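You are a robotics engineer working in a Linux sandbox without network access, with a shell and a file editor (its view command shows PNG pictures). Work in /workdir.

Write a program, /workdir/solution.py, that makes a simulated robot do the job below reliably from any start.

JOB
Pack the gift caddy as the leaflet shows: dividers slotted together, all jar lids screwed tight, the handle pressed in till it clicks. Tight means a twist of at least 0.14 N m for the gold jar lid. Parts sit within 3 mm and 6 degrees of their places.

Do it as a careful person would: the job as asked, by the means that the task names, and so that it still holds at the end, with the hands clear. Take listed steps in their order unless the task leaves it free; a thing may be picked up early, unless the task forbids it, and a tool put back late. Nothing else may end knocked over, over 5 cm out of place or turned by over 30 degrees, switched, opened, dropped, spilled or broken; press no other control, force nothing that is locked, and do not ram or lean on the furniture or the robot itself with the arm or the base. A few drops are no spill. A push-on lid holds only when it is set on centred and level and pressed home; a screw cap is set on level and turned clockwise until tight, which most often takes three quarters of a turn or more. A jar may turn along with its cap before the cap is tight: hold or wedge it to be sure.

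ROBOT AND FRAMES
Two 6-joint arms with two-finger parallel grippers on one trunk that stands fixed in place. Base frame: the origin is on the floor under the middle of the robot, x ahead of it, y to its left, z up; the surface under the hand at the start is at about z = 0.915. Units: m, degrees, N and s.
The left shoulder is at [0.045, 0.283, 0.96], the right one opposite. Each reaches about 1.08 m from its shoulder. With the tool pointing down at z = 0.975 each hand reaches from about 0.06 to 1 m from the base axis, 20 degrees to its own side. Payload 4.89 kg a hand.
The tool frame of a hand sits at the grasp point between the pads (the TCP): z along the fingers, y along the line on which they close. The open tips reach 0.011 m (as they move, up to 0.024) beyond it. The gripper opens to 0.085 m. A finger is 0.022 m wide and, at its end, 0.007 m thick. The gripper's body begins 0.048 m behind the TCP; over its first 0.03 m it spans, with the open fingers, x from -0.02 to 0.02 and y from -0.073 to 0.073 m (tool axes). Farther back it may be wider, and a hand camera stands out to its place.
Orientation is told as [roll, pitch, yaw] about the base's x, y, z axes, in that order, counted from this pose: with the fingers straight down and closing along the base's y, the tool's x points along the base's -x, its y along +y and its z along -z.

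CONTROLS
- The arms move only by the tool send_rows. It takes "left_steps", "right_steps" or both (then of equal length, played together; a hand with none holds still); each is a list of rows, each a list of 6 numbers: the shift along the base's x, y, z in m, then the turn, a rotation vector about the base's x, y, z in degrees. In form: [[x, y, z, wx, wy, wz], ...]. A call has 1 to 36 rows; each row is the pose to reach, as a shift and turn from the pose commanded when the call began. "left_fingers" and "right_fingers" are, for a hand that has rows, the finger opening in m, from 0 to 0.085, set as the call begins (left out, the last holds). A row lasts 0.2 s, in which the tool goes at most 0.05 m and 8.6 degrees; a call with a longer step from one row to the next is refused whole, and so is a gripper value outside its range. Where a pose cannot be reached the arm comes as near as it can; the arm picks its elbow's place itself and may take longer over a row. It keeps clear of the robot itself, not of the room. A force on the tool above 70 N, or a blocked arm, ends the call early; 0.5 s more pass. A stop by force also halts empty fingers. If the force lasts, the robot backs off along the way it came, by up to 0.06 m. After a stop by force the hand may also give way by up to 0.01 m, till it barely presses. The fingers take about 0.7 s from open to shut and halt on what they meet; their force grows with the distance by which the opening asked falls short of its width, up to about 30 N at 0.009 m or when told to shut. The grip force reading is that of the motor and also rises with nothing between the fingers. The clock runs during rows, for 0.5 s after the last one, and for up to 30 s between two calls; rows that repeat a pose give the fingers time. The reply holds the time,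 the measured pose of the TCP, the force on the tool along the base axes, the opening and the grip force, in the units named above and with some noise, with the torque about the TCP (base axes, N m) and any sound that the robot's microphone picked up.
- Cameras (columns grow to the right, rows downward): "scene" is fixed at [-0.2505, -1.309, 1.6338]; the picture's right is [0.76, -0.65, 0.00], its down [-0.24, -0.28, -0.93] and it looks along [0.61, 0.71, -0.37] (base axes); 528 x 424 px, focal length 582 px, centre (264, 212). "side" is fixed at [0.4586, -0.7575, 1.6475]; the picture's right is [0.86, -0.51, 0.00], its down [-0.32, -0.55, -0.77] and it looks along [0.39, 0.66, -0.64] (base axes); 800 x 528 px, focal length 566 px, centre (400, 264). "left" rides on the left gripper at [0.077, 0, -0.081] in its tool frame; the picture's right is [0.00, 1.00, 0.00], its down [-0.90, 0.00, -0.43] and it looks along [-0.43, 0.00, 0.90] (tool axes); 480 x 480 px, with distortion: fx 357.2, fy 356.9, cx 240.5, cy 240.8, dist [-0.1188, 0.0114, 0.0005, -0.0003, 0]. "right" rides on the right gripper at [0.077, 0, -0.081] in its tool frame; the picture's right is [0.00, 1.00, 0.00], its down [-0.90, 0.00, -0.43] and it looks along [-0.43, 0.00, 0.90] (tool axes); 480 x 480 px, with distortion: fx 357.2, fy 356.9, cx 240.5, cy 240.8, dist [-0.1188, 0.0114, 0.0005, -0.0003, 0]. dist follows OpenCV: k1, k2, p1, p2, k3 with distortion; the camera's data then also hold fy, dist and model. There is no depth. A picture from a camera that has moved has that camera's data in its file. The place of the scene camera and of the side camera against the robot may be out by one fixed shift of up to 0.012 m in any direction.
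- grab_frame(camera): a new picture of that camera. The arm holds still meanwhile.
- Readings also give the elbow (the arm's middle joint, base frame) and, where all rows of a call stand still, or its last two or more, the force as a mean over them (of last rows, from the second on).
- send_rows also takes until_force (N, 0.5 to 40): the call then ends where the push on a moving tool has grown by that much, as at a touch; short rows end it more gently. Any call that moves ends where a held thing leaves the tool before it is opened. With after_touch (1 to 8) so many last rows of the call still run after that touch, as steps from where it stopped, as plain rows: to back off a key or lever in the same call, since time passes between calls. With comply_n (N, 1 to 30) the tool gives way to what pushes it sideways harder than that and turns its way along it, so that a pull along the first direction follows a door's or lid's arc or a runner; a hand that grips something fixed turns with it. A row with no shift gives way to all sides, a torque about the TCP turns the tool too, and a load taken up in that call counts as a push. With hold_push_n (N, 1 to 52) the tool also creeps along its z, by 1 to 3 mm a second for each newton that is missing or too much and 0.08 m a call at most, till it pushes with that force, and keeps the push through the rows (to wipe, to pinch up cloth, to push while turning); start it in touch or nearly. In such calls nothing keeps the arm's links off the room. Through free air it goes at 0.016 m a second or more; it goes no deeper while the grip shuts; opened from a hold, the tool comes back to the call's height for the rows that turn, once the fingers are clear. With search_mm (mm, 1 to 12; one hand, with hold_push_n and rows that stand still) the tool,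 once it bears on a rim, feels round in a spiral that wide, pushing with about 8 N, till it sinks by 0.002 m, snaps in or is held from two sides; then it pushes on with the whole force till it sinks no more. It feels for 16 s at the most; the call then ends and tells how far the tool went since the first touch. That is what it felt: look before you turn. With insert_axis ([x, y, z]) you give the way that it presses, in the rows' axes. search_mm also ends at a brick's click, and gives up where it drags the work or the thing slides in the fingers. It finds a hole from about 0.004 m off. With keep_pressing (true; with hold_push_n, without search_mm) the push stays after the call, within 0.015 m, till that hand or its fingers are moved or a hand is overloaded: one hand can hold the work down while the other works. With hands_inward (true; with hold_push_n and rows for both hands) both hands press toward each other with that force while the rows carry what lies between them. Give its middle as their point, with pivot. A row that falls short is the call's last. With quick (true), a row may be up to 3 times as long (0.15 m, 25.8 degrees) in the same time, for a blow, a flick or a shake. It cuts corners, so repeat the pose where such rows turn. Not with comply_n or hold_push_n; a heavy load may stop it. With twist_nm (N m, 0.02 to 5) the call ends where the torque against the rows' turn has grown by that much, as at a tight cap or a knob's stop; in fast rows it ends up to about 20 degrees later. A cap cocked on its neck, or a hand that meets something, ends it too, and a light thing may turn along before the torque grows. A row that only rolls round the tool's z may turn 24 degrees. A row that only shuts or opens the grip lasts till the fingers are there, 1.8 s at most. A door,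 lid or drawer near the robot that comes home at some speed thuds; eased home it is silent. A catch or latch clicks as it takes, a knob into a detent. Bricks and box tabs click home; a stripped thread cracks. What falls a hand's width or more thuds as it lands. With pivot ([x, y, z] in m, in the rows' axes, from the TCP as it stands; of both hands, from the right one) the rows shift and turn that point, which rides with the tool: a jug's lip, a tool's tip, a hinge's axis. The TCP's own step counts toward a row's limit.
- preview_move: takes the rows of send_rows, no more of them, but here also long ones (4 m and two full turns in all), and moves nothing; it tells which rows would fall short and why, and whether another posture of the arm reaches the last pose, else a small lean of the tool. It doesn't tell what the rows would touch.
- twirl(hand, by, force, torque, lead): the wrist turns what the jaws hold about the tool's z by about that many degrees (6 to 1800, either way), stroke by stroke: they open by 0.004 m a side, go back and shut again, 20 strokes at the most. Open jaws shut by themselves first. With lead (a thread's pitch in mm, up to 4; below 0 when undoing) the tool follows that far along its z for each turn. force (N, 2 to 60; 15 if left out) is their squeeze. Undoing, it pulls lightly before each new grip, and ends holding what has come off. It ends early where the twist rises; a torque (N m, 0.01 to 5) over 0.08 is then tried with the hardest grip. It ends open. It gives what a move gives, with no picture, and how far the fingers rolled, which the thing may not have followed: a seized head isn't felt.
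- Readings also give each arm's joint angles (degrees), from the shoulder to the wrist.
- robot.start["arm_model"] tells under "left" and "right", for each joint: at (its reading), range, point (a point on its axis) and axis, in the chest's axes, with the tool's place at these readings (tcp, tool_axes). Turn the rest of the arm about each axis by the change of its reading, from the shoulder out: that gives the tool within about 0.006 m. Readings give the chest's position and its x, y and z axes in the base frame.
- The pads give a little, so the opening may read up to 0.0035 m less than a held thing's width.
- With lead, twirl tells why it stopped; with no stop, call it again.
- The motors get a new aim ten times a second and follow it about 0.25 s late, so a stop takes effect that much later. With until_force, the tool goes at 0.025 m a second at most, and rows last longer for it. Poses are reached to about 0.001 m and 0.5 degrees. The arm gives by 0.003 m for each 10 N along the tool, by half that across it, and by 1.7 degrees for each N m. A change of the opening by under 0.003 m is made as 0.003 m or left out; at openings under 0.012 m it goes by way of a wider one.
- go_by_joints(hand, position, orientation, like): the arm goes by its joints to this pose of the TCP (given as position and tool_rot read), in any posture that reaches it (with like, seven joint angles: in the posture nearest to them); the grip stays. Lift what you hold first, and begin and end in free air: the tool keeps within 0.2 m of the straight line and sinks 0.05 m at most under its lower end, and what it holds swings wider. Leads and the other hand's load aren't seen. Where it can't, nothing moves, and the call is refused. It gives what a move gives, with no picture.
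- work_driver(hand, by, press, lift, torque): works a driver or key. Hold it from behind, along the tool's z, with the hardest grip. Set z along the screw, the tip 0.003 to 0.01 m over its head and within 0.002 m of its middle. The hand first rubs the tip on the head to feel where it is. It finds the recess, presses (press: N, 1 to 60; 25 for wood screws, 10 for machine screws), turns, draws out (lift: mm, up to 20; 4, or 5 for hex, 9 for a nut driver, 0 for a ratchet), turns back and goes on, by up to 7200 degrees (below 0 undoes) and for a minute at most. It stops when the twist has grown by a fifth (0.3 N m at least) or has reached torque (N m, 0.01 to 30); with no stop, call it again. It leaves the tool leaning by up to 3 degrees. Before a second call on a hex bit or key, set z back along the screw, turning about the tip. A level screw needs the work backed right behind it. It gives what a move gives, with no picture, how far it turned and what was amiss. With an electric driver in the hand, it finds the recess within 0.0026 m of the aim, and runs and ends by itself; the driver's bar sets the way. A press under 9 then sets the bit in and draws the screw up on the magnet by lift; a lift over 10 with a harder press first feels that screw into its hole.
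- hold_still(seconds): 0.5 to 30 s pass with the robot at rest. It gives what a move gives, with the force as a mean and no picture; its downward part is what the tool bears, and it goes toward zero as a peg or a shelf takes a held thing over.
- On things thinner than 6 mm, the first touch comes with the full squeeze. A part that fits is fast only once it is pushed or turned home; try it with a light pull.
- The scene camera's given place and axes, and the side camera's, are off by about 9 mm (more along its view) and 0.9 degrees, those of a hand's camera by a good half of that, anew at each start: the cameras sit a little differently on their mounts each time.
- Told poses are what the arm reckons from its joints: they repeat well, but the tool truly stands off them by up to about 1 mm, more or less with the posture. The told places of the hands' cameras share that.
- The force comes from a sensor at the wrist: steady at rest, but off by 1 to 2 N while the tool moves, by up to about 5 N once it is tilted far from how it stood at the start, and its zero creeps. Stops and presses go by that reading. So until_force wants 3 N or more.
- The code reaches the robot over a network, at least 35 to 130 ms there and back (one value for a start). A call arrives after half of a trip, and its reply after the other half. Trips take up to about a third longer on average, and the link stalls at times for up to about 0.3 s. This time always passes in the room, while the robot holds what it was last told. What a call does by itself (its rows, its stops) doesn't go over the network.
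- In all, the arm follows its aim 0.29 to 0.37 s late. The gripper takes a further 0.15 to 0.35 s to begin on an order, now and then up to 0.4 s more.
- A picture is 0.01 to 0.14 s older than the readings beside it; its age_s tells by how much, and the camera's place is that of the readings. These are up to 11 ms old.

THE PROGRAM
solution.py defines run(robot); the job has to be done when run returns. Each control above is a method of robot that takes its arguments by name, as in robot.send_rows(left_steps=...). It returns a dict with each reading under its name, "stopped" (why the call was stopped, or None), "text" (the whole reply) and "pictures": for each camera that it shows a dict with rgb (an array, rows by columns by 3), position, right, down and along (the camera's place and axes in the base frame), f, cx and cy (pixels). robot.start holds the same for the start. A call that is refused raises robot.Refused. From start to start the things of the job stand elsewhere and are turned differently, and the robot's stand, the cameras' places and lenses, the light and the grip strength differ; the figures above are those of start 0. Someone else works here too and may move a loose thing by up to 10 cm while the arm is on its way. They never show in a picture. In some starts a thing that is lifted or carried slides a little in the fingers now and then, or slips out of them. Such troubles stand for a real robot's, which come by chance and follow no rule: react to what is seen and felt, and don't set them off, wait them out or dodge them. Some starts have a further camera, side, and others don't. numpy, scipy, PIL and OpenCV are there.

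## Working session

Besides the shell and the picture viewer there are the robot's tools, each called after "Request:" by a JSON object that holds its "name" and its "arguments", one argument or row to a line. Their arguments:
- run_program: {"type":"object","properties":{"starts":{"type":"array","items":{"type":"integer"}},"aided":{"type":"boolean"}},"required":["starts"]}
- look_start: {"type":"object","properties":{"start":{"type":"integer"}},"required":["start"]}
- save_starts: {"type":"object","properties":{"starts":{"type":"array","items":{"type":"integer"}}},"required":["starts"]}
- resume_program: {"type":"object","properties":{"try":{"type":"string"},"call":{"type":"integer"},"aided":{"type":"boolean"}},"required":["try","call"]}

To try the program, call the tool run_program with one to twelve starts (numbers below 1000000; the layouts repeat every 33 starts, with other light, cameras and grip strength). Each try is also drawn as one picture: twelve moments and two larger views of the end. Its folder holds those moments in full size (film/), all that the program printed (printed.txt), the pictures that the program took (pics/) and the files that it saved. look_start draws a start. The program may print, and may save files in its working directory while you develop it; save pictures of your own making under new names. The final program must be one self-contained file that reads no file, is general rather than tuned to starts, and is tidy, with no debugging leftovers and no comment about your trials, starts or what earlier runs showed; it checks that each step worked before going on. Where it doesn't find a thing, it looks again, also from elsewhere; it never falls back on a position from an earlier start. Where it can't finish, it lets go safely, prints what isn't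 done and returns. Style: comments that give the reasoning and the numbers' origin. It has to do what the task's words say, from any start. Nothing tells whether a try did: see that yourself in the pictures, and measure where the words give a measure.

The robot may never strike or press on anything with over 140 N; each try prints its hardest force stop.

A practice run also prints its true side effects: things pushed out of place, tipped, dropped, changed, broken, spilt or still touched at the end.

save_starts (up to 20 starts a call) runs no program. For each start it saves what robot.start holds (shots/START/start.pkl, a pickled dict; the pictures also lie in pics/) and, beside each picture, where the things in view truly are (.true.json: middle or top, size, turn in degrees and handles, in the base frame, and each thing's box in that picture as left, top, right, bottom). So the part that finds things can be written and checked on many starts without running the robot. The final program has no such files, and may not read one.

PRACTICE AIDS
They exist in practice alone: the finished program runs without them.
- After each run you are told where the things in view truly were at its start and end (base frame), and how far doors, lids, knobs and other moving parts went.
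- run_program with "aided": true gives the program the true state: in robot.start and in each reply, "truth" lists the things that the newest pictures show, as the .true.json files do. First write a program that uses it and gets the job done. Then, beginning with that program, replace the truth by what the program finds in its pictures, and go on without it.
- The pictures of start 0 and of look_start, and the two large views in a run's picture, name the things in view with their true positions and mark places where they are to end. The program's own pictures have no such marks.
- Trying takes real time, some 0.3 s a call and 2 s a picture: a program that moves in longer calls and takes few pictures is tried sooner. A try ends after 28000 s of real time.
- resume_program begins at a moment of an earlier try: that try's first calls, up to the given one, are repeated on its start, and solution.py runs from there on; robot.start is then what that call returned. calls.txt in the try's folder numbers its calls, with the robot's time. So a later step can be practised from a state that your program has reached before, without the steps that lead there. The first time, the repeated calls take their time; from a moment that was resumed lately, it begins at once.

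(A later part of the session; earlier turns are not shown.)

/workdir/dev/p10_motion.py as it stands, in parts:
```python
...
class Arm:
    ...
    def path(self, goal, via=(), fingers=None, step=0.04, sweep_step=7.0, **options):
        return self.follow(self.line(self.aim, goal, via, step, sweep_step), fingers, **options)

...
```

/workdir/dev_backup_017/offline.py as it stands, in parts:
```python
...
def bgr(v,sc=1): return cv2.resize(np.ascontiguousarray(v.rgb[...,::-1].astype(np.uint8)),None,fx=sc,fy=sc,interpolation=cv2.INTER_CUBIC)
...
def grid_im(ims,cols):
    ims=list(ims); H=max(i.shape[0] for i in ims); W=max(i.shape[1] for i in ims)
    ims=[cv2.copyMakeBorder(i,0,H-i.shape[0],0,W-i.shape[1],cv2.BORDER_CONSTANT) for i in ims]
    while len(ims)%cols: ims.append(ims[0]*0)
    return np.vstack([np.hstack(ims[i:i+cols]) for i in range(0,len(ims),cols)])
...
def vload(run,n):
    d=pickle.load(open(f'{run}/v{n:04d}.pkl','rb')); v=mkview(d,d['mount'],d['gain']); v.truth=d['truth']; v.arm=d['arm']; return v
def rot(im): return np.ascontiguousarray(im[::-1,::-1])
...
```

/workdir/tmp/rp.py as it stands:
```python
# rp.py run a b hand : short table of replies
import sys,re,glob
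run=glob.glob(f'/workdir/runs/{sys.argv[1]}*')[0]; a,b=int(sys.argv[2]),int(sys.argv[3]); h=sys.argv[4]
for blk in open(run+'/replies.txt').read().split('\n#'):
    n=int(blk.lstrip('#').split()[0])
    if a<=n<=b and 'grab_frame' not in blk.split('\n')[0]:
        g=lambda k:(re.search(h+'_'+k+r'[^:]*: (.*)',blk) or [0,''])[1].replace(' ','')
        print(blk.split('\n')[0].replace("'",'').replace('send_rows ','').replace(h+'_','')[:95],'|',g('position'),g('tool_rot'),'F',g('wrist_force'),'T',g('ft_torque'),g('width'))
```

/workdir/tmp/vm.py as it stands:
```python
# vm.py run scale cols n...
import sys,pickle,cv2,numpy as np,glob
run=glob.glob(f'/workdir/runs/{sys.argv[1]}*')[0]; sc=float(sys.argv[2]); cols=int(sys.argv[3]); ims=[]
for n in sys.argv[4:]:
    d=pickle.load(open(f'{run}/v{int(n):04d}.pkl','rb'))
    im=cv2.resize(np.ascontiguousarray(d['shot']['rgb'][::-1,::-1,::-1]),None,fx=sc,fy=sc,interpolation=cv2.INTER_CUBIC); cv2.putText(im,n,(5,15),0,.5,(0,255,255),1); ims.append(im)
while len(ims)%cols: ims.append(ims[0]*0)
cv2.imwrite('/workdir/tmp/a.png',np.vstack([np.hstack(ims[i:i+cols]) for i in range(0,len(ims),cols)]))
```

Request:
{"name": "run_program", "arguments": {
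  "starts": [1,2,4,5],
  "aided": true
}}

```text
start 1: the program ran to its end; ended at 2306 s after 1254 calls; force stops 0; side effects: none; picture: runs/018_start1/film.png
truly, at the start (base frame, m): pine gift caddy middle [0.718, 0.072, 0.983], turned -166.0 degrees; long card divider middle [0.863, 0.456, 0.945], turned -102.0 degrees; short card divider middle [0.819, 0.537, 0.945], turned -102.0 degrees; short card divider middle [0.765, 0.549, 0.945], turned -102.0 degrees; short card divider middle [0.711, 0.56, 0.945], turned -102.0 degrees; strawberry jam jar middle [0.832, -0.36, 0.957], turned -90.0 degrees; apricot jam jar middle [0.832, -0.22, 0.957], turned -90.0 degrees; blueberry jam jar middle [0.83, -0.447, 0.957], turned -27.0 degrees; mint jelly jar middle [0.832, -0.29, 0.957], turned -90.0 degrees; maple syrup bottle middle [0.908, -0.255, 0.97], turned -90.0 degrees; blue tea tin middle [0.718, 0.411, 0.962], turned -102.0 degrees; teal cocoa tin middle [0.792, 0.395, 0.962], turned -102.0 degrees; honey bottle middle [0.915, -0.429, 0.97], turned -117.0 degrees; gold jar lid middle [0.76, -0.22, 0.93], turned -90.0 degrees; gold jar lid middle [0.76, -0.29, 0.93], turned -90.0 degrees; gold jar lid middle [0.76, -0.36, 0.93], turned -90.0 degrees
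truly, at the end (base frame, m): pine gift caddy middle [0.582, 0.027, 0.983], turned -90.0 degrees; long card divider middle [0.582, 0.026, 0.944], turned 89.0 degrees; short card divider middle [0.581, -0.033, 0.944], turned 179.0 degrees; short card divider middle [0.582, 0.027, 0.944], turned 179.0 degrees; short card divider middle [0.583, 0.087, 0.944], turned 179.0 degrees; strawberry jam jar middle [0.55, 0.116, 0.956], turned -64.0 degrees; apricot jam jar middle [0.553, 0.057, 0.956], turned -64.0 degrees; blueberry jam jar middle [0.554, -0.003, 0.956], turned 13.0 degrees; mint jelly jar middle [0.551, -0.064, 0.956], turned -124.0 degrees; maple syrup bottle middle [0.616, 0.117, 0.969], turned -12.0 degrees; blue tea tin middle [0.613, 0.055, 0.961], turned 180.0 degrees; teal cocoa tin middle [0.612, -0.005, 0.961], turned -89.0 degrees; honey bottle middle [0.614, -0.065, 0.969], turned -58.0 degrees; gold jar lid middle [0.55, 0.116, 0.986], turned 1.0 degrees; gold jar lid middle [0.76, -0.29, 0.93], turned -90.0 degrees; gold jar lid middle [0.762, -0.362, 0.93], turned -89.0 degrees
not done: ['lid 1', 'lid 2', 'lid 3', 'lid 4', 'handle']

start 2: the program ran to its end; ended at 2344 s after 1226 calls; force stops 0; side effects: none; picture: runs/018_start2/film.png
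truly, at the start (base frame, m): pine gift caddy middle [0.771, 0.237, 0.983], turned -86.0 degrees; long card divider middle [0.905, 0.575, 0.945], turned -98.0 degrees; short card divider middle [0.855, 0.653, 0.945], turned -98.0 degrees; short card divider middle [0.801, 0.661, 0.945], turned -98.0 degrees; short card divider middle [0.747, 0.669, 0.945], turned -98.0 degrees; strawberry jam jar middle [0.83, -0.235, 0.957], turned -93.0 degrees; apricot jam jar middle [0.838, -0.095, 0.957], turned -93.0 degrees; blueberry jam jar middle [0.814, -0.327, 0.957], turned 96.0 degrees; mint jelly jar middle [0.834, -0.165, 0.957], turned -93.0 degrees; maple syrup bottle middle [0.912, -0.135, 0.97], turned -93.0 degrees; blue tea tin middle [0.764, 0.52, 0.962], turned -98.0 degrees; teal cocoa tin middle [0.839, 0.509, 0.962], turned -98.0 degrees; honey bottle middle [0.904, -0.275, 0.97], turned -93.0 degrees; gold jar lid middle [0.766, -0.091, 0.93], turned -93.0 degrees; gold jar lid middle [0.762, -0.161, 0.93], turned -93.0 degrees; gold jar lid middle [0.758, -0.231, 0.93], turned -93.0 degrees
truly, at the end (base frame, m): pine gift caddy middle [0.587, 0.03, 0.983], turned -90.0 degrees; long card divider middle [0.587, 0.031, 0.944], turned 90.0 degrees; short card divider middle [0.588, 0.091, 0.944], turned 180.0 degrees; short card divider middle [0.588, -0.03, 0.944], turned 179.0 degrees; short card divider middle [0.587, 0.031, 0.944], turned 180.0 degrees; strawberry jam jar middle [0.557, 0.123, 0.956], turned 101.0 degrees; apricot jam jar middle [0.557, 0.06, 0.956], turned -107.0 degrees; blueberry jam jar middle [0.555, 0.002, 0.956], turned -12.0 degrees; mint jelly jar middle [0.557, -0.061, 0.956], turned -134.0 degrees; maple syrup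 bottle middle [0.619, 0.122, 0.969], turned -34.0 degrees; blue tea tin middle [0.618, 0.06, 0.961], turned 179.0 degrees; teal cocoa tin middle [0.618, 0.001, 0.961], turned -90.0 degrees; honey bottle middle [0.618, -0.06, 0.969], turned -44.0 degrees; gold jar lid middle [0.557, 0.06, 0.985], turned -27.0 degrees; gold jar lid middle [0.762, -0.16, 0.93], turned -93.0 degrees; gold jar lid middle [0.555, 0.002, 0.986], turned -127.0 degrees
not done: ['lid 3', 'lid 4', 'handle']

start 4: the program ran to its end; ended at 3494 s after 1839 calls; force stops 0; side effects: none; picture: runs/018_start4/film.png
truly, at the start (base frame, m): pine gift caddy middle [0.747, 0.168, 0.983], turned 15.0 degrees; long card divider middle [0.879, 0.593, 0.945], turned -81.0 degrees; short card divider middle [0.809, 0.652, 0.945], turned -81.0 degrees; short card divider middle [0.755, 0.644, 0.945], turned -81.0 degrees; short card divider middle [0.7, 0.635, 0.945], turned -81.0 degrees; strawberry jam jar middle [0.838, -0.25, 0.957], turned -94.0 degrees; apricot jam jar middle [0.847, -0.111, 0.957], turned -94.0 degrees; blueberry jam jar middle [0.925, -0.36, 0.957], turned 171.0 degrees; mint jelly jar middle [0.842, -0.181, 0.957], turned -94.0 degrees; maple syrup bottle middle [0.921, -0.151, 0.97], turned -94.0 degrees; blue tea tin middle [0.761, 0.498, 0.962], turned -81.0 degrees; teal cocoa tin middle [0.836, 0.51, 0.962], turned -81.0 degrees; honey bottle middle [0.911, -0.29, 0.97], turned -94.0 degrees; gold jar lid middle [0.775, -0.106, 0.93], turned -94.0 degrees; gold jar lid middle [0.771, -0.176, 0.93], turned -94.0 degrees; gold jar lid middle [0.766, -0.246, 0.93], turned -94.0 degrees
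truly, at the end (base frame, m): pine gift caddy middle [0.587, 0.03, 0.983], turned -90.0 degrees; long card divider middle [0.879, 0.593, 0.945], turned -81.0 degrees; short card divider middle [0.587, -0.03, 0.944], turned 180.0 degrees; short card divider middle [0.587, 0.09, 0.944], turned -180.0 degrees; short card divider middle [0.586, 0.03, 0.944], turned 180.0 degrees; strawberry jam jar middle [0.557, 0.121, 0.956], turned -164.0 degrees; apricot jam jar middle [0.557, 0.061, 0.956], turned -148.0 degrees; blueberry jam jar middle [0.557, -0.001, 0.956], turned 144.0 degrees; mint jelly jar middle [0.556, -0.061, 0.956], turned -135.0 degrees; maple syrup bottle middle [0.618, 0.121, 0.969], turned -33.0 degrees; blue tea tin middle [0.617, 0.059, 0.961], turned 179.0 degrees; teal cocoa tin middle [0.618, 0.0, 0.961], turned -90.0 degrees; honey bottle middle [0.617, -0.06, 0.969], turned -44.0 degrees; gold jar lid middle [0.557, 0.061, 0.985], turned -68.0 degrees; gold jar lid middle [0.557, -0.001, 0.985], turned -50.0 degrees; gold jar lid middle [0.556, -0.061, 0.986], turned -43.0 degrees
not done: ['long divider', 'lid 3', 'handle']

start 5: the program ran to its end; ended at 2331 s after 1250 calls; force stops 0; side effects: none; picture: runs/018_start5/film.png
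truly, at the start (base frame, m): pine gift caddy middle [0.75, 0.012, 0.983], turned 40.0 degrees; long card divider middle [0.874, 0.387, 0.945], turned -93.0 degrees; short card divider middle [0.818, 0.461, 0.945], turned -93.0 degrees; short card divider middle [0.763, 0.464, 0.945], turned -93.0 degrees; short card divider middle [0.708, 0.467, 0.945], turned -93.0 degrees; strawberry jam jar middle [0.829, -0.424, 0.957], turned -83.0 degrees; apricot jam jar middle [0.813, -0.285, 0.957], turned -83.0 degrees; blueberry jam jar middle [0.837, -0.494, 0.957], turned -83.0 degrees; mint jelly jar middle [0.821, -0.355, 0.957], turned -83.0 degrees; maple syrup bottle middle [0.893, -0.311, 0.97], turned -83.0 degrees; blue tea tin middle [0.738, 0.32, 0.962], turned -93.0 degrees; teal cocoa tin middle [0.814, 0.316, 0.962], turned -93.0 degrees; honey bottle middle [0.923, -0.42, 0.97], turned -173.0 degrees; gold jar lid middle [0.741, -0.293, 0.93], turned -83.0 degrees; gold jar lid middle [0.749, -0.363, 0.93], turned -83.0 degrees; gold jar lid middle [0.757, -0.432, 0.93], turned -83.0 degrees
truly, at the end (base frame, m): pine gift caddy middle [0.58, 0.049, 0.983], turned -89.0 degrees; long card divider middle [0.581, 0.049, 0.944], turned 91.0 degrees; short card divider middle [0.58, 0.05, 0.944], turned -179.0 degrees; short card divider middle [0.581, -0.011, 0.944], turned -179.0 degrees; short card divider middle [0.58, 0.11, 0.944], turned -179.0 degrees; strawberry jam jar middle [0.552, 0.14, 0.956], turned -35.0 degrees; apricot jam jar middle [0.552, 0.079, 0.956], turned -50.0 degrees; blueberry jam jar middle [0.551, 0.019, 0.956], turned -33.0 degrees; mint jelly jar middle [0.551, -0.041, 0.956], turned -104.0 degrees; maple syrup bottle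 middle [0.611, 0.139, 0.969], turned 7.0 degrees; blue tea tin middle [0.611, 0.081, 0.961], turned -179.0 degrees; teal cocoa tin middle [0.612, 0.019, 0.961], turned -89.0 degrees; honey bottle middle [0.614, -0.04, 0.969], turned -113.0 degrees; gold jar lid middle [0.741, -0.293, 0.93], turned -84.0 degrees; gold jar lid middle [0.75, -0.362, 0.93], turned -84.0 degrees; gold jar lid middle [0.552, 0.14, 0.986], turned 99.0 degrees
not done: ['lid 1', 'lid 2', 'lid 3', 'lid 4', 'handle']
```

```bash
cd /workdir; for s in 1 2 4 5; do echo == $s; grep -e TROUBLE -e SLID -e ASKEW -e GIVEUP -e SOUND -e Error runs/018_start$s/log.txt | cut -c1-125; tail -1 runs/018_start$s/log.txt; done
```

```text
== 1
#102 TROUBLE the long divider does not go down to its place [0.5832 0.0291 0.9568] t 205.6000
#128 SLID long divider r=0.69 [0.586  0.0284 0.9798] -54.8 t0.8 err [ 0.2 -0.9 -0.2] 0.2 tilt 1
#156 SLID short divider 1 r=0.46 [0.5813 0.0861 0.9771] 0.0 t0.1 err [-0.7 -0.9 -1. ] 0.0 tilt 0
#207 ASKEW short divider 3 r=0.52 [ 0.5858 -0.0348  0.921 ] 0.1 t5.2 err [ 3.2 -0.  -2.2] 0.1 tilt 0
#207 TROUBLE the short divider 3 is not down at its place [ 0.5858 -0.0348  0.921 ] t 443.8000
#252 TROUBLE the short divider 3 does not go down to its place [ 0.5815 -0.0353  0.9664] t 515.8000
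#276 SLID short divider 3 r=0.33 [ 0.5784 -0.032   0.9774] 0.5 t0.6 err [ 0.5 -0.2 -0.7] 0.5 tilt 0
#299 SLID cocoa tin r=0.35 [ 0.6124 -0.0038  0.98  ] 89.0 t1.7 err [ 1.5  0.2 -0.8] -0.0 tilt 0
#320 SLID tea tin r=0.41 [0.6128 0.056  0.9808] -0.3 t0.1 err [ 0.8  0.1 -1. ] -0.3 tilt 0
#341 SLID maple syrup r=0.57 [0.611  0.1135 0.9815] 79.2 t1.0 err [-1.5  0.2 -0.4] 89.2 tilt 0
#365 SLID honey r=0.65 [ 0.6107 -0.0641  0.9827] 58.9 t0.6 err [-0.8 -0.1 -0.2] 115.9 tilt 0
#386 SLID strawberry jar r=0.46 [0.5518 0.1165 0.9811] 49.4 t0.3 err [-0.1 -0.5 -2.4] 89.4 tilt 0
#407 SLID apricot jar r=0.43 [0.5512 0.0557 0.9814] 29.9 t0.3 err [-0.9 -0.1 -3.1] 92.9 tilt 0
#428 SLID blueberry jar r=0.59 [ 0.5496 -0.0035  0.981 ] 40.1 t0.7 err [-1.2 -0.8 -3.5] 27.1 tilt 0
#471 SLID lid 1 r=0.62 [0.5528 0.1176 1.0071] 9.2 t2.1 err [-1.   0.7  0.4] 89.2 tilt 0
#508 TROUBLE lid 1 is not on its jar [0.5509 0.1175 0.9833] t 1059.6000
#513 ASKEW lid 1 r=0.78 [0.5501 0.1179 0.9822] 9.8 t0.1 err [-0.9  0.9  2.5] -61.2 tilt 0
#522 TROUBLE lid 1 is not on its jar [0.5501 0.1179 0.9822] t 1091.7000
#531 TROUBLE lid 1 is not on its jar [0.5493 0.1175 0.9819] t 1105.0000
#536 ASKEW lid 1 r=0.80 [0.5486 0.1177 0.9814] 9.8 t0.4 err [-1.4  1.8  1.7] 8.8 tilt 0
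#536 TROUBLE lid 1 does not sit on its jar [0.5486 0.1177 0.9814] t 1110.0000
#580 SLID lid 1 r=0.39 [0.5505 0.1068 1.0053] 69.5 t11.4 err [-0.6 -0.4 -2.6] 90.5 tilt 0
#583 SLID lid 1 r=0.46 [0.5525 0.1069 1.0118] 69.4 t4.1 err [-1.1 -0.8  4.1] 89.4 tilt 11
#586 TROUBLE the caddy is not where it was [0.5533 0.1076 1.0055] t 1195.6000
#592 GIVEUP lid 1
#637 TROUBLE the caddy is not where it was [0.5526 0.0654 1.0045] t 1300.7000
#677 TROUBLE the caddy is not to be found [ 0.7632 -0.3632  0.9215] t 1371.7000
#709 TROUBLE the caddy is not to be found [ 0.7632 -0.3636  0.9214] t 1424.2000
#741 TROUBLE the caddy is not to be found [ 0.7634 -0.363   0.9215] t 1475.3000
#773 TROUBLE the caddy is not to be found [ 0.7632 -0.3633  0.9214] t 1527.2000
#773 GIVEUP lid 2
#805 TROUBLE the caddy is not to be found [ 0.7345 -0.454   0.9212] t 1579.0000
#837 TROUBLE the caddy is not to be found [ 0.7351 -0.4538  0.9204] t 1629.5000
#869 TROUBLE the caddy is not to be found [ 0.735  -0.4541  0.9208] t 1681.6000
#901 TROUBLE the caddy is not to be found [ 0.7344 -0.454   0.9216] t 1734.8000
#933 TROUBLE the caddy is not to be found [ 0.7352 -0.4539  0.9202] t 1786.0000
#933 GIVEUP lid 3
#965 TROUBLE the caddy is not to be found None t 1837.0000
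#997 TROUBLE the caddy is not to be found None t 1888.1000
#1029 TROUBLE the caddy is not to be found None t 1938.0000
#1061 TROUBLE the caddy is not to be found None t 1989.4000
#1093 TROUBLE the caddy is not to be found None t 2041.4000
#1093 GIVEUP lid 4
#1125 TROUBLE the caddy is not to be found [ 0.9772 -0.3258  0.9214] t 2091.8000
#1157 TROUBLE the caddy is not to be found [ 0.976  -0.3258  0.9228] t 2143.9000
#1189 TROUBLE the caddy is not to be found [ 0.9765 -0.326   0.9221] t 2196.4000
#1221 TROUBLE the caddy is not to be found [ 0.9766 -0.3258  0.9219] t 2246.6000
#1253 TROUBLE the caddy is not to be found [ 0.9768 -0.3259  0.922 ] t 2297.8000
#1253 GIVEUP handle
#1253 ==== step 19 t 2297.8000 cpu 217
== 2
#66 TROUBLE the long divider is not where it was [0.9084 0.5744 0.9203] t 140.6000
#87 SLID long divider r=0.78 [0.5847 0.0304 0.9843] -55.4 t0.8 err [0.  0.4 0.3] -0.4 tilt 0
#107 TROUBLE the short divider 1 is not where it was [0.8605 0.6547 0.9178] t 223.6000
#128 SLID short divider 1 r=0.49 [0.5855 0.0898 0.9817] -0.4 t0.5 err [-0.7 -0.  -0.4] -0.4 tilt 0
#137 ASKEW short divider 1 r=0.81 [0.5885 0.0895 0.9212] -0.4 t4.8 err [ 2.3  1.2 -2. ] -0.4 tilt 0
#149 SLID short divider 2 r=0.51 [0.5828 0.0305 0.9827] -0.6 t0.7 err [-2.1 -0.8  0.6] -0.6 tilt 0
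#173 SLID short divider 3 r=0.32 [ 0.5836 -0.0287  0.9839] -0.8 t0.8 err [-1.5  0.  -0.2] 0.2 tilt 0
#259 SLID honey r=0.50 [ 0.6163 -0.0596  0.9793] 49.6 t0.6 err [-0.4  0.7 -0.6] 93.6 tilt 1
#364 SLID lid 1 r=0.49 [0.5556 0.121  1.0072] 40.3 t1.3 err [-210.5  211.9   83.5] 133.3 tilt 0
#420 ASKEW lid 1 r=0.59 [0.5565 0.122  0.9787] 40.7 t4.1 err [-209.8  213.3   54.9] 133.7 tilt 0
#455 TROUBLE the lid 1 does not stay at its place [0.5564 0.121  0.9792] t 925.5000
#486 ASKEW lid 1 r=0.50 [0.5559 0.1228 0.9786] 41.9 t2.1 err [-210.4  213.9   54.9] 134.9 tilt 0
#497 SLID lid 2 r=0.51 [0.5555 0.061  1.0068] 9.6 t1.0 err [-1.6 -0.   0.1] 92.6 tilt 1
#528 TROUBLE lid 2 is not on its jar [0.5555 0.062  0.9826] t 1103.0000
#533 ASKEW lid 2 r=0.40 [0.5553 0.0609 0.9802] 10.2 t4.7 err [-0.8  0.4  0.5] -3.8 tilt 0
#554 ASKEW lid 2 r=0.58 [0.5565 0.0642 0.9788] 10.9 t4.1 err [-0.7  0.8 -1. ] -162.1 tilt 0
#581 ASKEW lid 2 r=0.62 [0.5561 0.0609 0.9784] 11.9 t5.0 err [-1.4  1.  -1.3] -161.1 tilt 0
#603 TROUBLE the lid 2 does not stay at its place [0.5564 0.061  0.9791] t 1238.4000
#630 ASKEW lid 2 r=0.54 [0.5545 0.0645 0.9791] 12.4 t3.2 err [-0.8  0.4  0.4] 38.4 tilt 0
#681 SLID lid 3 r=0.53 [0.5551 0.0015 1.0059] 9.9 t0.8 err [-1.9 -0.6  0.2] 93.9 tilt 0
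#707 TROUBLE lid 3 is not on its jar [0.5557 0.0008 0.9827] t 1454.2000
#712 ASKEW lid 3 r=0.49 [ 0.5546 -0.0005  0.9809] 10.1 t3.5 err [-1.5 -0.1  1.2] -64.9 tilt 0
#746 ASKEW lid 3 r=0.60 [0.5545 0.0016 0.9799] 10.8 t6.5 err [-0.9  0.2  0.2] 137.8 tilt 0
#746 TROUBLE the lid 3 is not down at its place [0.5545 0.0016 0.9799] t 1536.0000
#790 TROUBLE the caddy is not where it was [ 0.5553 -0.0071  1.0051] t 1614.4000
#829 TROUBLE the caddy is not to be found [ 0.7601 -0.1594  0.9236] t 1677.5000
#861 TROUBLE the caddy is not to be found [ 0.7602 -0.1594  0.9233] t 1727.6000
#861 GIVEUP lid 3
#893 TROUBLE the caddy is not to be found None t 1776.6000
#951 TROUBLE the lid 4 is not to be found None t 1860.9000
#983 TROUBLE the caddy is not to be found None t 1906.9000
#1015 TROUBLE the caddy is not to be found None t 1953.0000
#1073 TROUBLE the lid 4 is not to be found None t 2036.1000
#1073 GIVEUP lid 4
#1085 TROUBLE the caddy is not where it was [0.5861 0.0046 1.0621] t 2074.1000
#1125 TROUBLE the caddy is not to be found [ 0.9775 -0.2084  0.9216] t 2142.9000
#1157 TROUBLE the caddy is not to be found [ 0.9774 -0.2087  0.9219] t 2191.9000
#1196 TROUBLE the handle could not be gripped [ 0.9765 -0.2046  0.9208] t 2267.0000
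#1217 TROUBLE the caddy is not where it was [0.5867 0.0401 1.0625] t 2314.0000
#1224 GIVEUP handle
#1224 ==== step 19 t 2335.1000 cpu 153
== 4
#68 TROUBLE the long divider could not be gripped [0.8817 0.5928 0.9203] t 148.1000
#83 TROUBLE the long divider could not be gripped [0.8791 0.5926 0.9222] t 179.7000
#98 TROUBLE the long divider could not be gripped [0.8789 0.5926 0.9221] t 211.3000
#113 TROUBLE the long divider could not be gripped [0.879  0.5924 0.9216] t 243.2000
#128 TROUBLE the long divider could not be gripped [0.8794 0.5924 0.9228] t 275.1000
#130 GIVEUP long divider
#139 TROUBLE the short divider 1 slipped out of the hand [0.6258 0.2174 1.0106] t 300.3000
#178 TROUBLE the short divider 2 slipped out of the hand [0.6999 0.6349 0.952 ] t 379.2000
#282 SLID maple syrup r=0.55 [0.6151 0.1177 0.9788] 60.4 t1.0 err [ 0.3 -1.6 -1.1] 93.4 tilt 0
#324 SLID strawberry jar r=0.59 [0.5534 0.1175 0.9801] 40.4 t1.0 err [-0.2 -0.1 -3.4] 96.4 tilt 1
#344 SLID apricot jar r=0.67 [0.5544 0.0591 0.981 ] 20.0 t0.1 err [-0.6  0.  -3.5] 94.0 tilt 0
#365 SLID blueberry jar r=0.63 [ 0.5545 -0.0024  0.9815] 30.3 t0.1 err [ 0.6 -0.3 -4. ] -170.7 tilt 0
#420 ASKEW lid 1 r=0.66 [0.5573 0.1197 0.981 ] 40.2 t0.5 err [-217.7  225.8   57.3] 134.2 tilt 0
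#456 ASKEW lid 1 r=0.64 [0.5596 0.1202 0.9785] 40.8 t4.6 err [-215.6  226.7   54.8] 134.8 tilt 0
#504 TROUBLE the lid 1 does not stay at its place [0.5558 0.1205 0.9791] t 1039.4000
#583 TROUBLE the lid 1 does not stay at its place [0.5562 0.1196 0.9795] t 1179.5000
#662 TROUBLE the lid 1 does not stay at its place [0.5555 0.12   0.979 ] t 1321.5000
#693 ASKEW lid 1 r=0.60 [0.5565 0.1208 0.9801] 42.3 t4.0 err [-218.8  227.1   56.4] 136.3 tilt 0
#706 ASKEW lid 1 r=0.61 [0.556  0.1207 0.9794] 42.3 t3.5 err [-219.3  226.9   55.7] 136.3 tilt 0
#719 ASKEW lid 1 r=0.63 [0.556  0.1204 0.9791] 42.2 t3.8 err [-219.3  226.7   55.4] 136.2 tilt 0
#741 TROUBLE the lid 1 does not stay at its place [0.5564 0.1198 0.9796] t 1461.1000
#860 ASKEW lid 2 r=0.56 [0.5593 0.0582 0.9789] 10.8 t4.4 err [ 0.1 -0.4 -0.9] -2.2 tilt 0
#908 TROUBLE the lid 2 does not stay at its place [0.5556 0.0598 0.9795] t 1770.2000
#983 TROUBLE the lid 2 does not stay at its place [0.556  0.0596 0.9794] t 1908.8000
#1048 ASKEW lid 2 r=0.56 [0.5558 0.0604 0.9796] 10.1 t4.0 err [-0.3 -0.2  0.9] 38.1 tilt 0
#1057 TROUBLE the lid 2 does not stay at its place [0.5562 0.0601 0.9801] t 2045.5000
#1062 ASKEW lid 2 r=0.57 [0.5557 0.0602 0.9793] 9.9 t3.9 err [-0.4 -0.4  0.6] 37.9 tilt 0
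#1132 TROUBLE the lid 2 does not stay at its place [0.5554 0.0594 0.9803] t 2182.5000
#1171 ASKEW lid 2 r=0.58 [0.5556 0.0604 0.9794] 8.8 t3.8 err [ 0.5 -0.2  0.7] 75.8 tilt 0
#1246 ASKEW lid 3 r=0.58 [ 0.559  -0.0017  0.978 ] 10.8 t4.5 err [ 1.8 -1.3 -1.7] -2.2 tilt 0
#1294 TROUBLE the lid 3 does not stay at its place [ 0.5557 -0.0011  0.9788] t 2482.4000
#1321 ASKEW lid 3 r=0.71 [ 0.5556 -0.0007  0.9794] 11.2 t3.3 err [-1.6  0.6  0.7] -165.8 tilt 0
#1370 TROUBLE the lid 3 does not stay at its place [ 0.556  -0.0004  0.9802] t 2622.9000
#1375 ASKEW lid 3 r=0.76 [0.5554 0.0002 0.9795] 10.7 t3.4 err [-0.8  1.5  0.8] -165.3 tilt 0
#1396 ASKEW lid 3 r=0.60 [0.5559 0.0015 0.9783] 10.7 t3.4 err [-0.3 -1.2 -0.4] 32.7 tilt 0
#1445 TROUBLE the lid 3 does not stay at its place [ 0.5555 -0.0006  0.9798] t 2765.5000
#1472 ASKEW lid 3 r=0.68 [0.5546 0.0008 0.9785] 10.5 t3.3 err [ 0.4 -0.9 -0.2] -133.5 tilt 0
#1485 ASKEW lid 3 r=0.70 [ 0.5555 -0.      0.9787] 10.2 t3.4 err [ 0.3 -0.7 -0.1] -132.8 tilt 0
#1520 TROUBLE the lid 3 does not stay at its place [ 0.5563 -0.0006  0.9784] t 2904.3000
#1595 TROUBLE the lid 3 does not stay at its place [ 0.5559 -0.0007  0.9799] t 3049.6000
#1597 GIVEUP lid 3
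#1609 SLID lid 4 r=0.64 [ 0.5538 -0.0581  1.0083] -40.1 t1.7 err [-2.3  2.   0.6] 93.9 tilt 0
#1642 TROUBLE the lid 4 does not go down to its place [ 0.5556 -0.0636  0.9909] t 3118.3000
#1715 ASKEW lid 4 r=0.58 [ 0.5606 -0.0613  0.978 ] -39.3 t4.5 err [ 0.4 -0.9 -1.7] 2.7 tilt 0
#1728 ASKEW lid 4 r=0.72 [ 0.5551 -0.0608  0.9781] -38.4 t1.5 err [-1.   0.3 -1.6] 4.6 tilt 0
#1740 SLID handle r=0.52 [0.5867 0.0297 1.0683] 89.4 t0.8 
#1762 ASKEW handle r=0.64 [0.5865 0.0314 1.0449] 91.3 t4.2 
#1772 TROUBLE the right arm did not get to [0.59 0.03 1.09]: None [0.5865 0.0314 1.0449] t 3373.1000
#1788 TROUBLE the right arm did not get to [0.59 0.03 1.09]: None [0.5872 0.0316 1.0448] t 3401.3000
#1804 TROUBLE the right arm did not get to [0.59 0.03 1.09]: None [0.5873 0.0321 1.045 ] t 3428.9000
#1819 TROUBLE the right arm did not get to [0.59 0.03 1.09]: None [0.5879 0.032  1.045 ] t 3455.0000
#1835 TROUBLE the right arm did not get to [0.59 0.03 1.09]: None [0.588  0.0321 1.0451] t 3483.1000
#1837 GIVEUP handle
#1837 ==== step 19 t 3485.8000 cpu 79
== 5
#74 SLID long divider r=0.55 [0.5874 0.0316 0.98  ] -55.6 t0.6 err [ 0.6 -0.5 -0. ] -0.6 tilt 0
#190 ASKEW tea tin r=0.35 [0.6184 0.0608 0.9243] -89.9 t1.6 err [ 0.1 -2.4  0.5] 0.1 tilt 0
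#222 SLID honey r=0.58 [ 0.616  -0.0602  0.9821] 59.6 t1.9 err [0.4 0.5 0.3] 172.6 tilt 1
#246 SLID strawberry jar r=0.45 [0.5579 0.1231 0.9809] 49.5 t4.2 err [-0.6 -0.4 -3.7] 83.5 tilt 0
#249 SLID strawberry jar r=0.56 [0.5567 0.1231 0.9793] 49.2 t3.4 err [ 0.1  0.1 -2.3] 83.2 tilt 4
#270 TROUBLE the apricot jar could not be gripped [ 0.815  -0.2853  0.9208] t 577.0000
#290 SLID apricot jar r=0.40 [0.5558 0.0625 0.9814] 29.5 t0.7 err [ 0.2  0.5 -3.1] 80.5 tilt 1
#311 SLID blueberry jar r=0.61 [0.5568 0.0021 0.9806] 50.0 t0.1 err [ 0.8  0.1 -3.9] 84.0 tilt 0
#332 SLID mint jar r=0.48 [ 0.558  -0.0575  0.9797] -20.2 t1.3 err [ 1.6 -0.9 -4.8] 83.8 tilt 0
#354 SLID lid 1 r=0.44 [0.5586 0.1222 1.007 ] 59.2 t2.0 err [ 0.8  1.3 -0.7] 83.2 tilt 0
#366 ASKEW lid 1 r=0.72 [0.5605 0.123  0.9826] 60.3 t0.4 err [0.5 1.  0.9] 83.3 tilt 0
#390 TROUBLE lid 1 is not on its jar [0.5605 0.123  0.9826] t 846.5000
#395 ASKEW lid 1 r=0.39 [0.5625 0.1228 0.9797] 60.9 t5.0 err [ 2.2  0.3 -0. ] -38.1 tilt 0
#395 TROUBLE lid 1 does not sit on its jar [0.5625 0.1228 0.9797] t 851.4000
#439 SLID lid 1 r=0.32 [0.5562 0.1125 1.0039] 59.9 t11.6 err [-2.8 -9.6 24. ] -39.1 tilt 0
#469 TROUBLE the lid 1 does not go down to its place [0.561  0.1126 0.9909] t 972.0000
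#495 SLID lid 1 r=0.56 [0.5579 0.1152 1.0062] 59.2 t2.1 err [-1.9 -7.7 26.5] -38.8 tilt 0
#522 TROUBLE the lid 1 does not go down to its place [0.561  0.1126 0.9927] t 1072.2000
#548 SLID lid 1 r=0.51 [0.5572 0.1146 1.0067] 59.3 t1.7 err [-2.6 -8.4 27. ] -38.7 tilt 0
#575 TROUBLE the lid 1 does not go down to its place [0.5608 0.1121 0.9926] t 1172.1000
#582 GIVEUP lid 1
#594 TROUBLE the caddy is not where it was [0.5585 0.0544 1.0049] t 1220.3000
#646 TROUBLE the caddy is not where it was [0.5593 0.0988 1.0037] t 1328.8000
#685 TROUBLE the caddy is not to be found [ 0.7669 -0.5041  0.9204] t 1391.7000
#729 TROUBLE the caddy is not where it was [0.552  0.0711 1.004 ] t 1477.6000
#769 TROUBLE the caddy is not to be found [ 0.7437 -0.2926  0.921 ] t 1546.7000
#769 GIVEUP lid 2
#801 TROUBLE the caddy is not to be found [ 0.7671 -0.5042  0.9202] t 1599.0000
#833 TROUBLE the caddy is not to be found [ 0.7669 -0.5043  0.9196] t 1651.6000
#865 TROUBLE the caddy is not to be found [ 0.7437 -0.2924  0.9211] t 1703.0000
#897 TROUBLE the caddy is not to be found [ 0.7671 -0.5043  0.9199] t 1756.2000
#929 TROUBLE the caddy is not to be found [ 0.7669 -0.5043  0.9199] t 1807.5000
#929 GIVEUP lid 3
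#961 TROUBLE the caddy is not to be found None t 1857.6000
#993 TROUBLE the caddy is not to be found None t 1908.8000
#1025 TROUBLE the caddy is not to be found None t 1961.6000
#1057 TROUBLE the caddy is not to be found None t 2012.2000
#1089 TROUBLE the caddy is not to be found None t 2063.9000
#1089 GIVEUP lid 4
#1121 TROUBLE the caddy is not to be found [ 0.9699 -0.374   0.9217] t 2116.9000
#1153 TROUBLE the caddy is not to be found [ 0.9692 -0.3738  0.9228] t 2168.0000
#1185 TROUBLE the caddy is not to be found [ 0.968  -0.374   0.9244] t 2219.9000
#1217 TROUBLE the caddy is not to be found [ 0.9694 -0.3739  0.9224] t 2272.2000
#1249 TROUBLE the caddy is not to be found [ 0.9694 -0.3738  0.9226] t 2322.2000
#1249 GIVEUP handle
#1249 ==== step 19 t 2322.2000 cpu 215
```

```bash
cd /workdir
ls -l --time-style=full-iso runs/018_start1/v00{02,04,06,08}.pkl runs/018_start4/v00{02,04}.pkl 2>/dev/null | cut -c30-; ls runs/018_start4/v*.pkl | wc -l; sed -n 1,75p runs/018_start4/log.txt | grep -v -e 'side caddy' -e 'own caddy' | cut -c1-140 | sed -n 2,62p
```

```text
97 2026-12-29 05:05:52.533392322 +0000 runs/018_start1/v0002.pkl
97 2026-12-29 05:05:57.058589535 +0000 runs/018_start1/v0004.pkl
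97 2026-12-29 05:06:01.163627062 +0000 runs/018_start1/v0006.pkl
97 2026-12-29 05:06:05.597005639 +0000 runs/018_start1/v0008.pkl
97 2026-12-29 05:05:52.898582417 +0000 runs/018_start4/v0002.pkl
97 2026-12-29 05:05:57.295510259 +0000 runs/018_start4/v0004.pkl
301
#46  caddy r=0.61 [0.7507 0.2284 0.9151] 9.5 t0.1 err [-0.4 -0.6 -0.6] 0.5 tilt 0
#46  cocoa tin r=0.39 [0.8359 0.5097 0.9237] 6.8 t0.3 err [-0.1 -0.5 -1. ] -2.2 tilt 0
#46  tea tin r=0.47 [0.761  0.4978 0.923 ] 9.5 t0.3 err [-0.2 -0.3 -1.8] 0.5 tilt 0
#46  maple syrup r=0.33 [ 0.9199 -0.1513  0.924 ] 0.0 t0.2 err [-0.9 -0.2 -0.8] 94.0 tilt 0
#46  honey r=0.55 [ 0.9115 -0.291   0.9238] 0.0 t0.1 err [ 0.6 -0.9 -1.1] 94.0 tilt 0
#46  strawberry jar r=0.47 [ 0.8382 -0.2509  0.9231] 0.0 t0.1 err [ 0.2 -1.  -4.4] 94.0 tilt 0
#46  apricot jar r=0.49 [ 0.847  -0.1116  0.9231] 0.0 t0.0 err [ 0.  -0.6 -4.4] 94.0 tilt 0
#46  blueberry jar r=0.44 [ 0.9273 -0.3614  0.9214] -0.0 t0.0 err [ 2.3 -1.4 -6.1] -171.0 tilt 0
#46  mint jar r=0.52 [ 0.8423 -0.1813  0.9238] -0.0 t0.0 err [ 0.3 -0.3 -3.7] 94.0 tilt 0
#46  lid 1 r=0.82 [ 0.8094 -0.3396  0.9222] -0.0 t0.1 err [ 43.4 -93.6  -1.5] 94.0 tilt 0
#46  lid 2 r=0.80 [ 0.7753 -0.1067  0.9224] 0.0 t0.1 err [ 0.3 -0.7 -1.3] 94.0 tilt 0
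#46  lid 3 r=0.80 [ 0.7704 -0.1766  0.9226] -0.0 t0.0 err [-0.6 -0.6 -1.1] 94.0 tilt 0
#46  lid 4 r=0.78 [ 0.7661 -0.2466  0.9222] -0.0 t0.0 err [ 0.1 -0.6 -1.5] 94.0 tilt 0
#46  long divider r=0.50 [0.8814 0.5931 0.9203] 99.2 t0.3 err [ 2.4  0.  -3.7] 0.2 tilt 0
#46  short divider 1 r=0.60 [0.755  0.6431 0.9228] 99.1 t0.1 err [-0.  -0.9 -1.3] 0.1 tilt 0
#46  short divider 2 r=0.56 [0.7006 0.6347 0.9223] 99.2 t0.1 err [ 0.5 -0.3 -1.8] 0.2 tilt 0
#46  short divider 3 r=0.45 [0.8099 0.6524 0.922 ] 99.2 t0.1 err [ 0.8  0.3 -2.1] 0.2 tilt 0
#46  handle r=0.73 [ 0.984  -0.2253  0.9227] 86.4 t0.3 
#46 ==== step 1 t 72.9000 cpu 28
#46 plan caddy 0.2500 left [ 9. -0. -0.  0.] [-90.   0.  -0.   0.]
#50 hover caddy r=0.70 [0.7505 0.229  0.9152] 9.5 t0.2 err [-0.7  0.1 -0.5] 0.5 tilt 0
#54 grip caddy 0.0068 t 114.2000
#58   STOP stopped in row 15 (left hand): the force on the tool changed by as much as was asked; the commanded pose now lies on the row's li
#62 placed caddy r=0.62 [0.5854 0.0294 0.9152] -89.7 t0.1 err [ 0.4 -0.5 -0.5] 0.3 tilt 0
#62 ==== step 2 t 133.2000 cpu 28
#62 plan long divider 0.8600 left [99.  0. -0.  0.] [-90.  -0.  -0.   0.]
#66 hover long divider r=0.43 [0.8817 0.5928 0.9203] 99.1 t0.3 err [ 2.6 -0.3 -3.7] 0.1 tilt 0
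#68   STOP stopped in row 4 (left hand): the force on the tool changed by as much as was asked; the commanded pose now lies on the row's lin
#68 TROUBLE the long divider could not be gripped [0.8817 0.5928 0.9203] t 148.1000
#77  long divider r=0.55 [0.8799 0.593  0.9222] 99.2 t0.4 err [ 0.7 -0.1 -1.8] 0.2 tilt 0
#77 plan long divider 0.8600 left [99.  0. -0.  0.] [-90.  -0.  -0.   0.]
#81 hover long divider r=0.84 [0.8791 0.5926 0.9222] 99.0 t0.4 err [ 0.  -0.4 -1.8] 0.0 tilt 0
#83   STOP stopped in row 5 (left hand): the force on the tool changed by as much as was asked; the commanded pose now lies on the row's lin
#83 TROUBLE the long divider could not be gripped [0.8791 0.5926 0.9222] t 179.7000
#92  long divider r=0.54 [0.8798 0.5928 0.9222] 99.1 t0.4 err [ 0.7 -0.3 -1.9] 0.1 tilt 0
#92 plan long divider 0.8600 left [99.  0. -0.  0.] [-90.  -0.  -0.   0.]
#96 hover long divider r=0.84 [0.8789 0.5926 0.9221] 99.0 t0.2 err [-0.1 -0.5 -1.9] 0.0 tilt 0
#98   STOP stopped in row 5 (left hand): the force on the tool changed by as much as was asked; the commanded pose now lies on the row's lin
#98 TROUBLE the long divider could not be gripped [0.8789 0.5926 0.9221] t 211.3000
#107  long divider r=0.55 [0.8801 0.5928 0.9216] 99.2 t0.4 err [ 1.  -0.3 -2.4] 0.2 tilt 0
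#107 plan long divider 0.8600 left [99.  0. -0.  0.] [-90.  -0.  -0.   0.]
#111 hover long divider r=0.84 [0.879  0.5924 0.9216] 99.1 t0.4 err [-0.1 -0.7 -2.4] 0.1 tilt 0
#113   STOP stopped in row 5 (left hand): the force on the tool changed by as much as was asked; the commanded pose now lies on the row's li
#113 TROUBLE the long divider could not be gripped [0.879  0.5924 0.9216] t 243.2000
#122  long divider r=0.55 [0.8795 0.5928 0.9228] 99.1 t0.5 err [ 0.3 -0.3 -1.2] 0.1 tilt 0
#122 plan long divider 0.8600 left [99.  0. -0.  0.] [-90.  -0.  -0.   0.]
#126 hover long divider r=0.82 [0.8794 0.5924 0.9228] 99.0 t0.5 err [ 0.2 -0.7 -1.2] 0.0 tilt 0
#128   STOP stopped in row 6 (left hand): the force on the tool changed by as much as was asked; the commanded pose now lies on the row's li
#128 TROUBLE the long divider could not be gripped [0.8794 0.5924 0.9228] t 275.1000
#130 GIVEUP long divider
#130 ==== step 3 t 278.0000 cpu 32
#130 plan short divider 1 1.4400 left [99. -8. -1.  0.] [ 0. -0.  8.  0.]
#134 hover short divider 1 r=0.82 [0.7544 0.6437 0.9228] 99.0 t0.1 err [-0.6 -0.3 -1.3] 0.0 tilt 0
#138 grip short divider 1 0.0029 t 292.6000
#138 carry 37 0.0886
#139   STOP stopped in row 36 (left hand): the held thing left the tool; the commanded pose is now the measured one
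#139 TROUBLE the short divider 1 slipped out of the hand [0.6258 0.2174 1.0106] t 300.3000
#148  short divider 1 r=0.53 [0.6455 0.2696 0.9151] 54.0 t0.4 err [-0.6 -0.3  0. ] -0.0 tilt 0
#148 plan short divider 1 1.2600 left [54. -7.  4.  0.] [ 0. -0.  8.  0.]
#152 hover short divider 1 r=0.93 [0.646  0.27   0.9151] 53.9 t0.3 err [-0.1  0.1 -0. ] -0.1 tilt 0
#156 grip short divider 1 0.0029 t 335.2000
```

```bash
cd /workdir; python tmp/rp.py 018_start4 60 70 left | cut -c1-220
```

```text
60 {steps: 5} | [0.5218,0.0001,0.9889] [0.2,-0.1,-89.9] F [-0.5,0.3,-0.2] T [-0.04,-0.06,-0.01] 0.0144
61 {steps: 5} | [0.5217,0.0,1.0898] [0.2,-0.1,-89.9] F [0.2,0.0,-0.5] T [0.0,0.05,0.0] 0.0144
63 {steps: 24, fingers: 0.085} | [0.7839,0.4337,1.0897] [-1.9,-2.5,48.5] F [-0.1,-0.2,0.1] T [0.03,-0.03,0.0] 0.0851
64 {steps: 12} | [0.8799,0.5926,1.0897] [-3.9,-0.6,99.1] F [0.1,-0.1,-0.2] T [0.03,0.0,-0.01] 0.0851
65 {steps: 2, fingers: 0.085} | [0.881,0.5933,1.068] [-2.4,-0.2,99.1] F [0.0,0.2,-0.3] T [-0.01,0.0,0.0] 0.0851
67 {steps: 2, fingers: 0.019} | [0.881,0.593,1.068] [-2.4,-0.2,99.1] F [-0.4,0.3,-0.1] T [-0.04,-0.05,0.0] 0.0187
68 {steps: 6, until_force: 5} | [0.8811,0.5924,1.0113] [-0.7,-0.3,99.1] F [-2.5,-0.4,1.4] T [0.0,-0.2,0.0] 0.0184
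69 {steps: 2, fingers: 0.0254} | [0.881,0.5924,1.0118] [-0.9,-0.3,99.2] F [-1.5,0.0,1.6] T [0.05,-0.19,0.02] 0.0256
70 {steps: 4} | [0.8802,0.5916,1.0895] [-2.9,-0.2,99.2] F [-0.1,0.1,-0.2] T [-0.01,-0.01,-0.01] 0.0256
```

```bash
cd /workdir; python tmp/vm.py 018_start4 1.0 3 22 66 74 143 145 147
```

```text
Traceback (most recent call last):
  File "/workdir/tmp/vm.py", line 5, in <module>
    d=pickle.load(open(f'{run}/v{int(n):04d}.pkl','rb'))
                  ~~~~^^^^^^^^^^^^^^^^^^^^^^^^^^^^^^^^^
FileNotFoundError: [Errno 2] No such file or directory: '/workdir/runs/018_start4/v0022.pkl'
```

View /workdir/tmp/a.png

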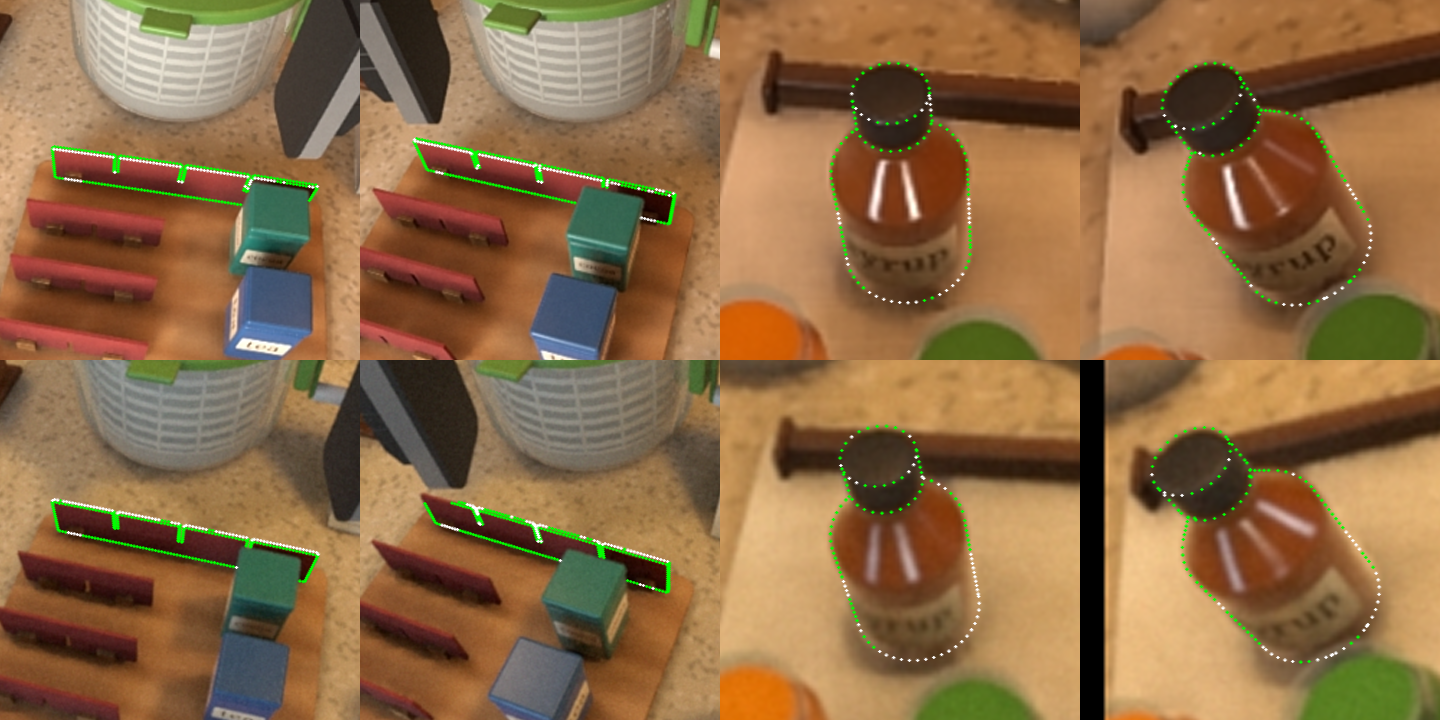

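```bash
cd /workdir; ls runs/018_start4/v0[01]*.pkl | sed 's/.*v0//;s/.pkl//' | tr '\n' ' ' | cut -c1-330; python - <<'EOF'
import sys; sys.path.insert(0,'/workdir/dev')
from offline import *
R='/workdir/runs/018_start4'
ims=[rot(bgr(vload(R,n),1)) for n in (66,75,146)]
cv2.imwrite('/workdir/tmp/a.png',grid_im(ims,3))
EOF
```

```text
002 004 006 008 010 012 014 016 018 020 023 025 027 029 031 033 036 038 040 042 044 046 050 062 066 073 075 077 081 088 090 092 096 103 105 107 111 118 120 122 126 134 144 146 148 152 159 160 168 169 173 183 185 187 191 198 199 
```

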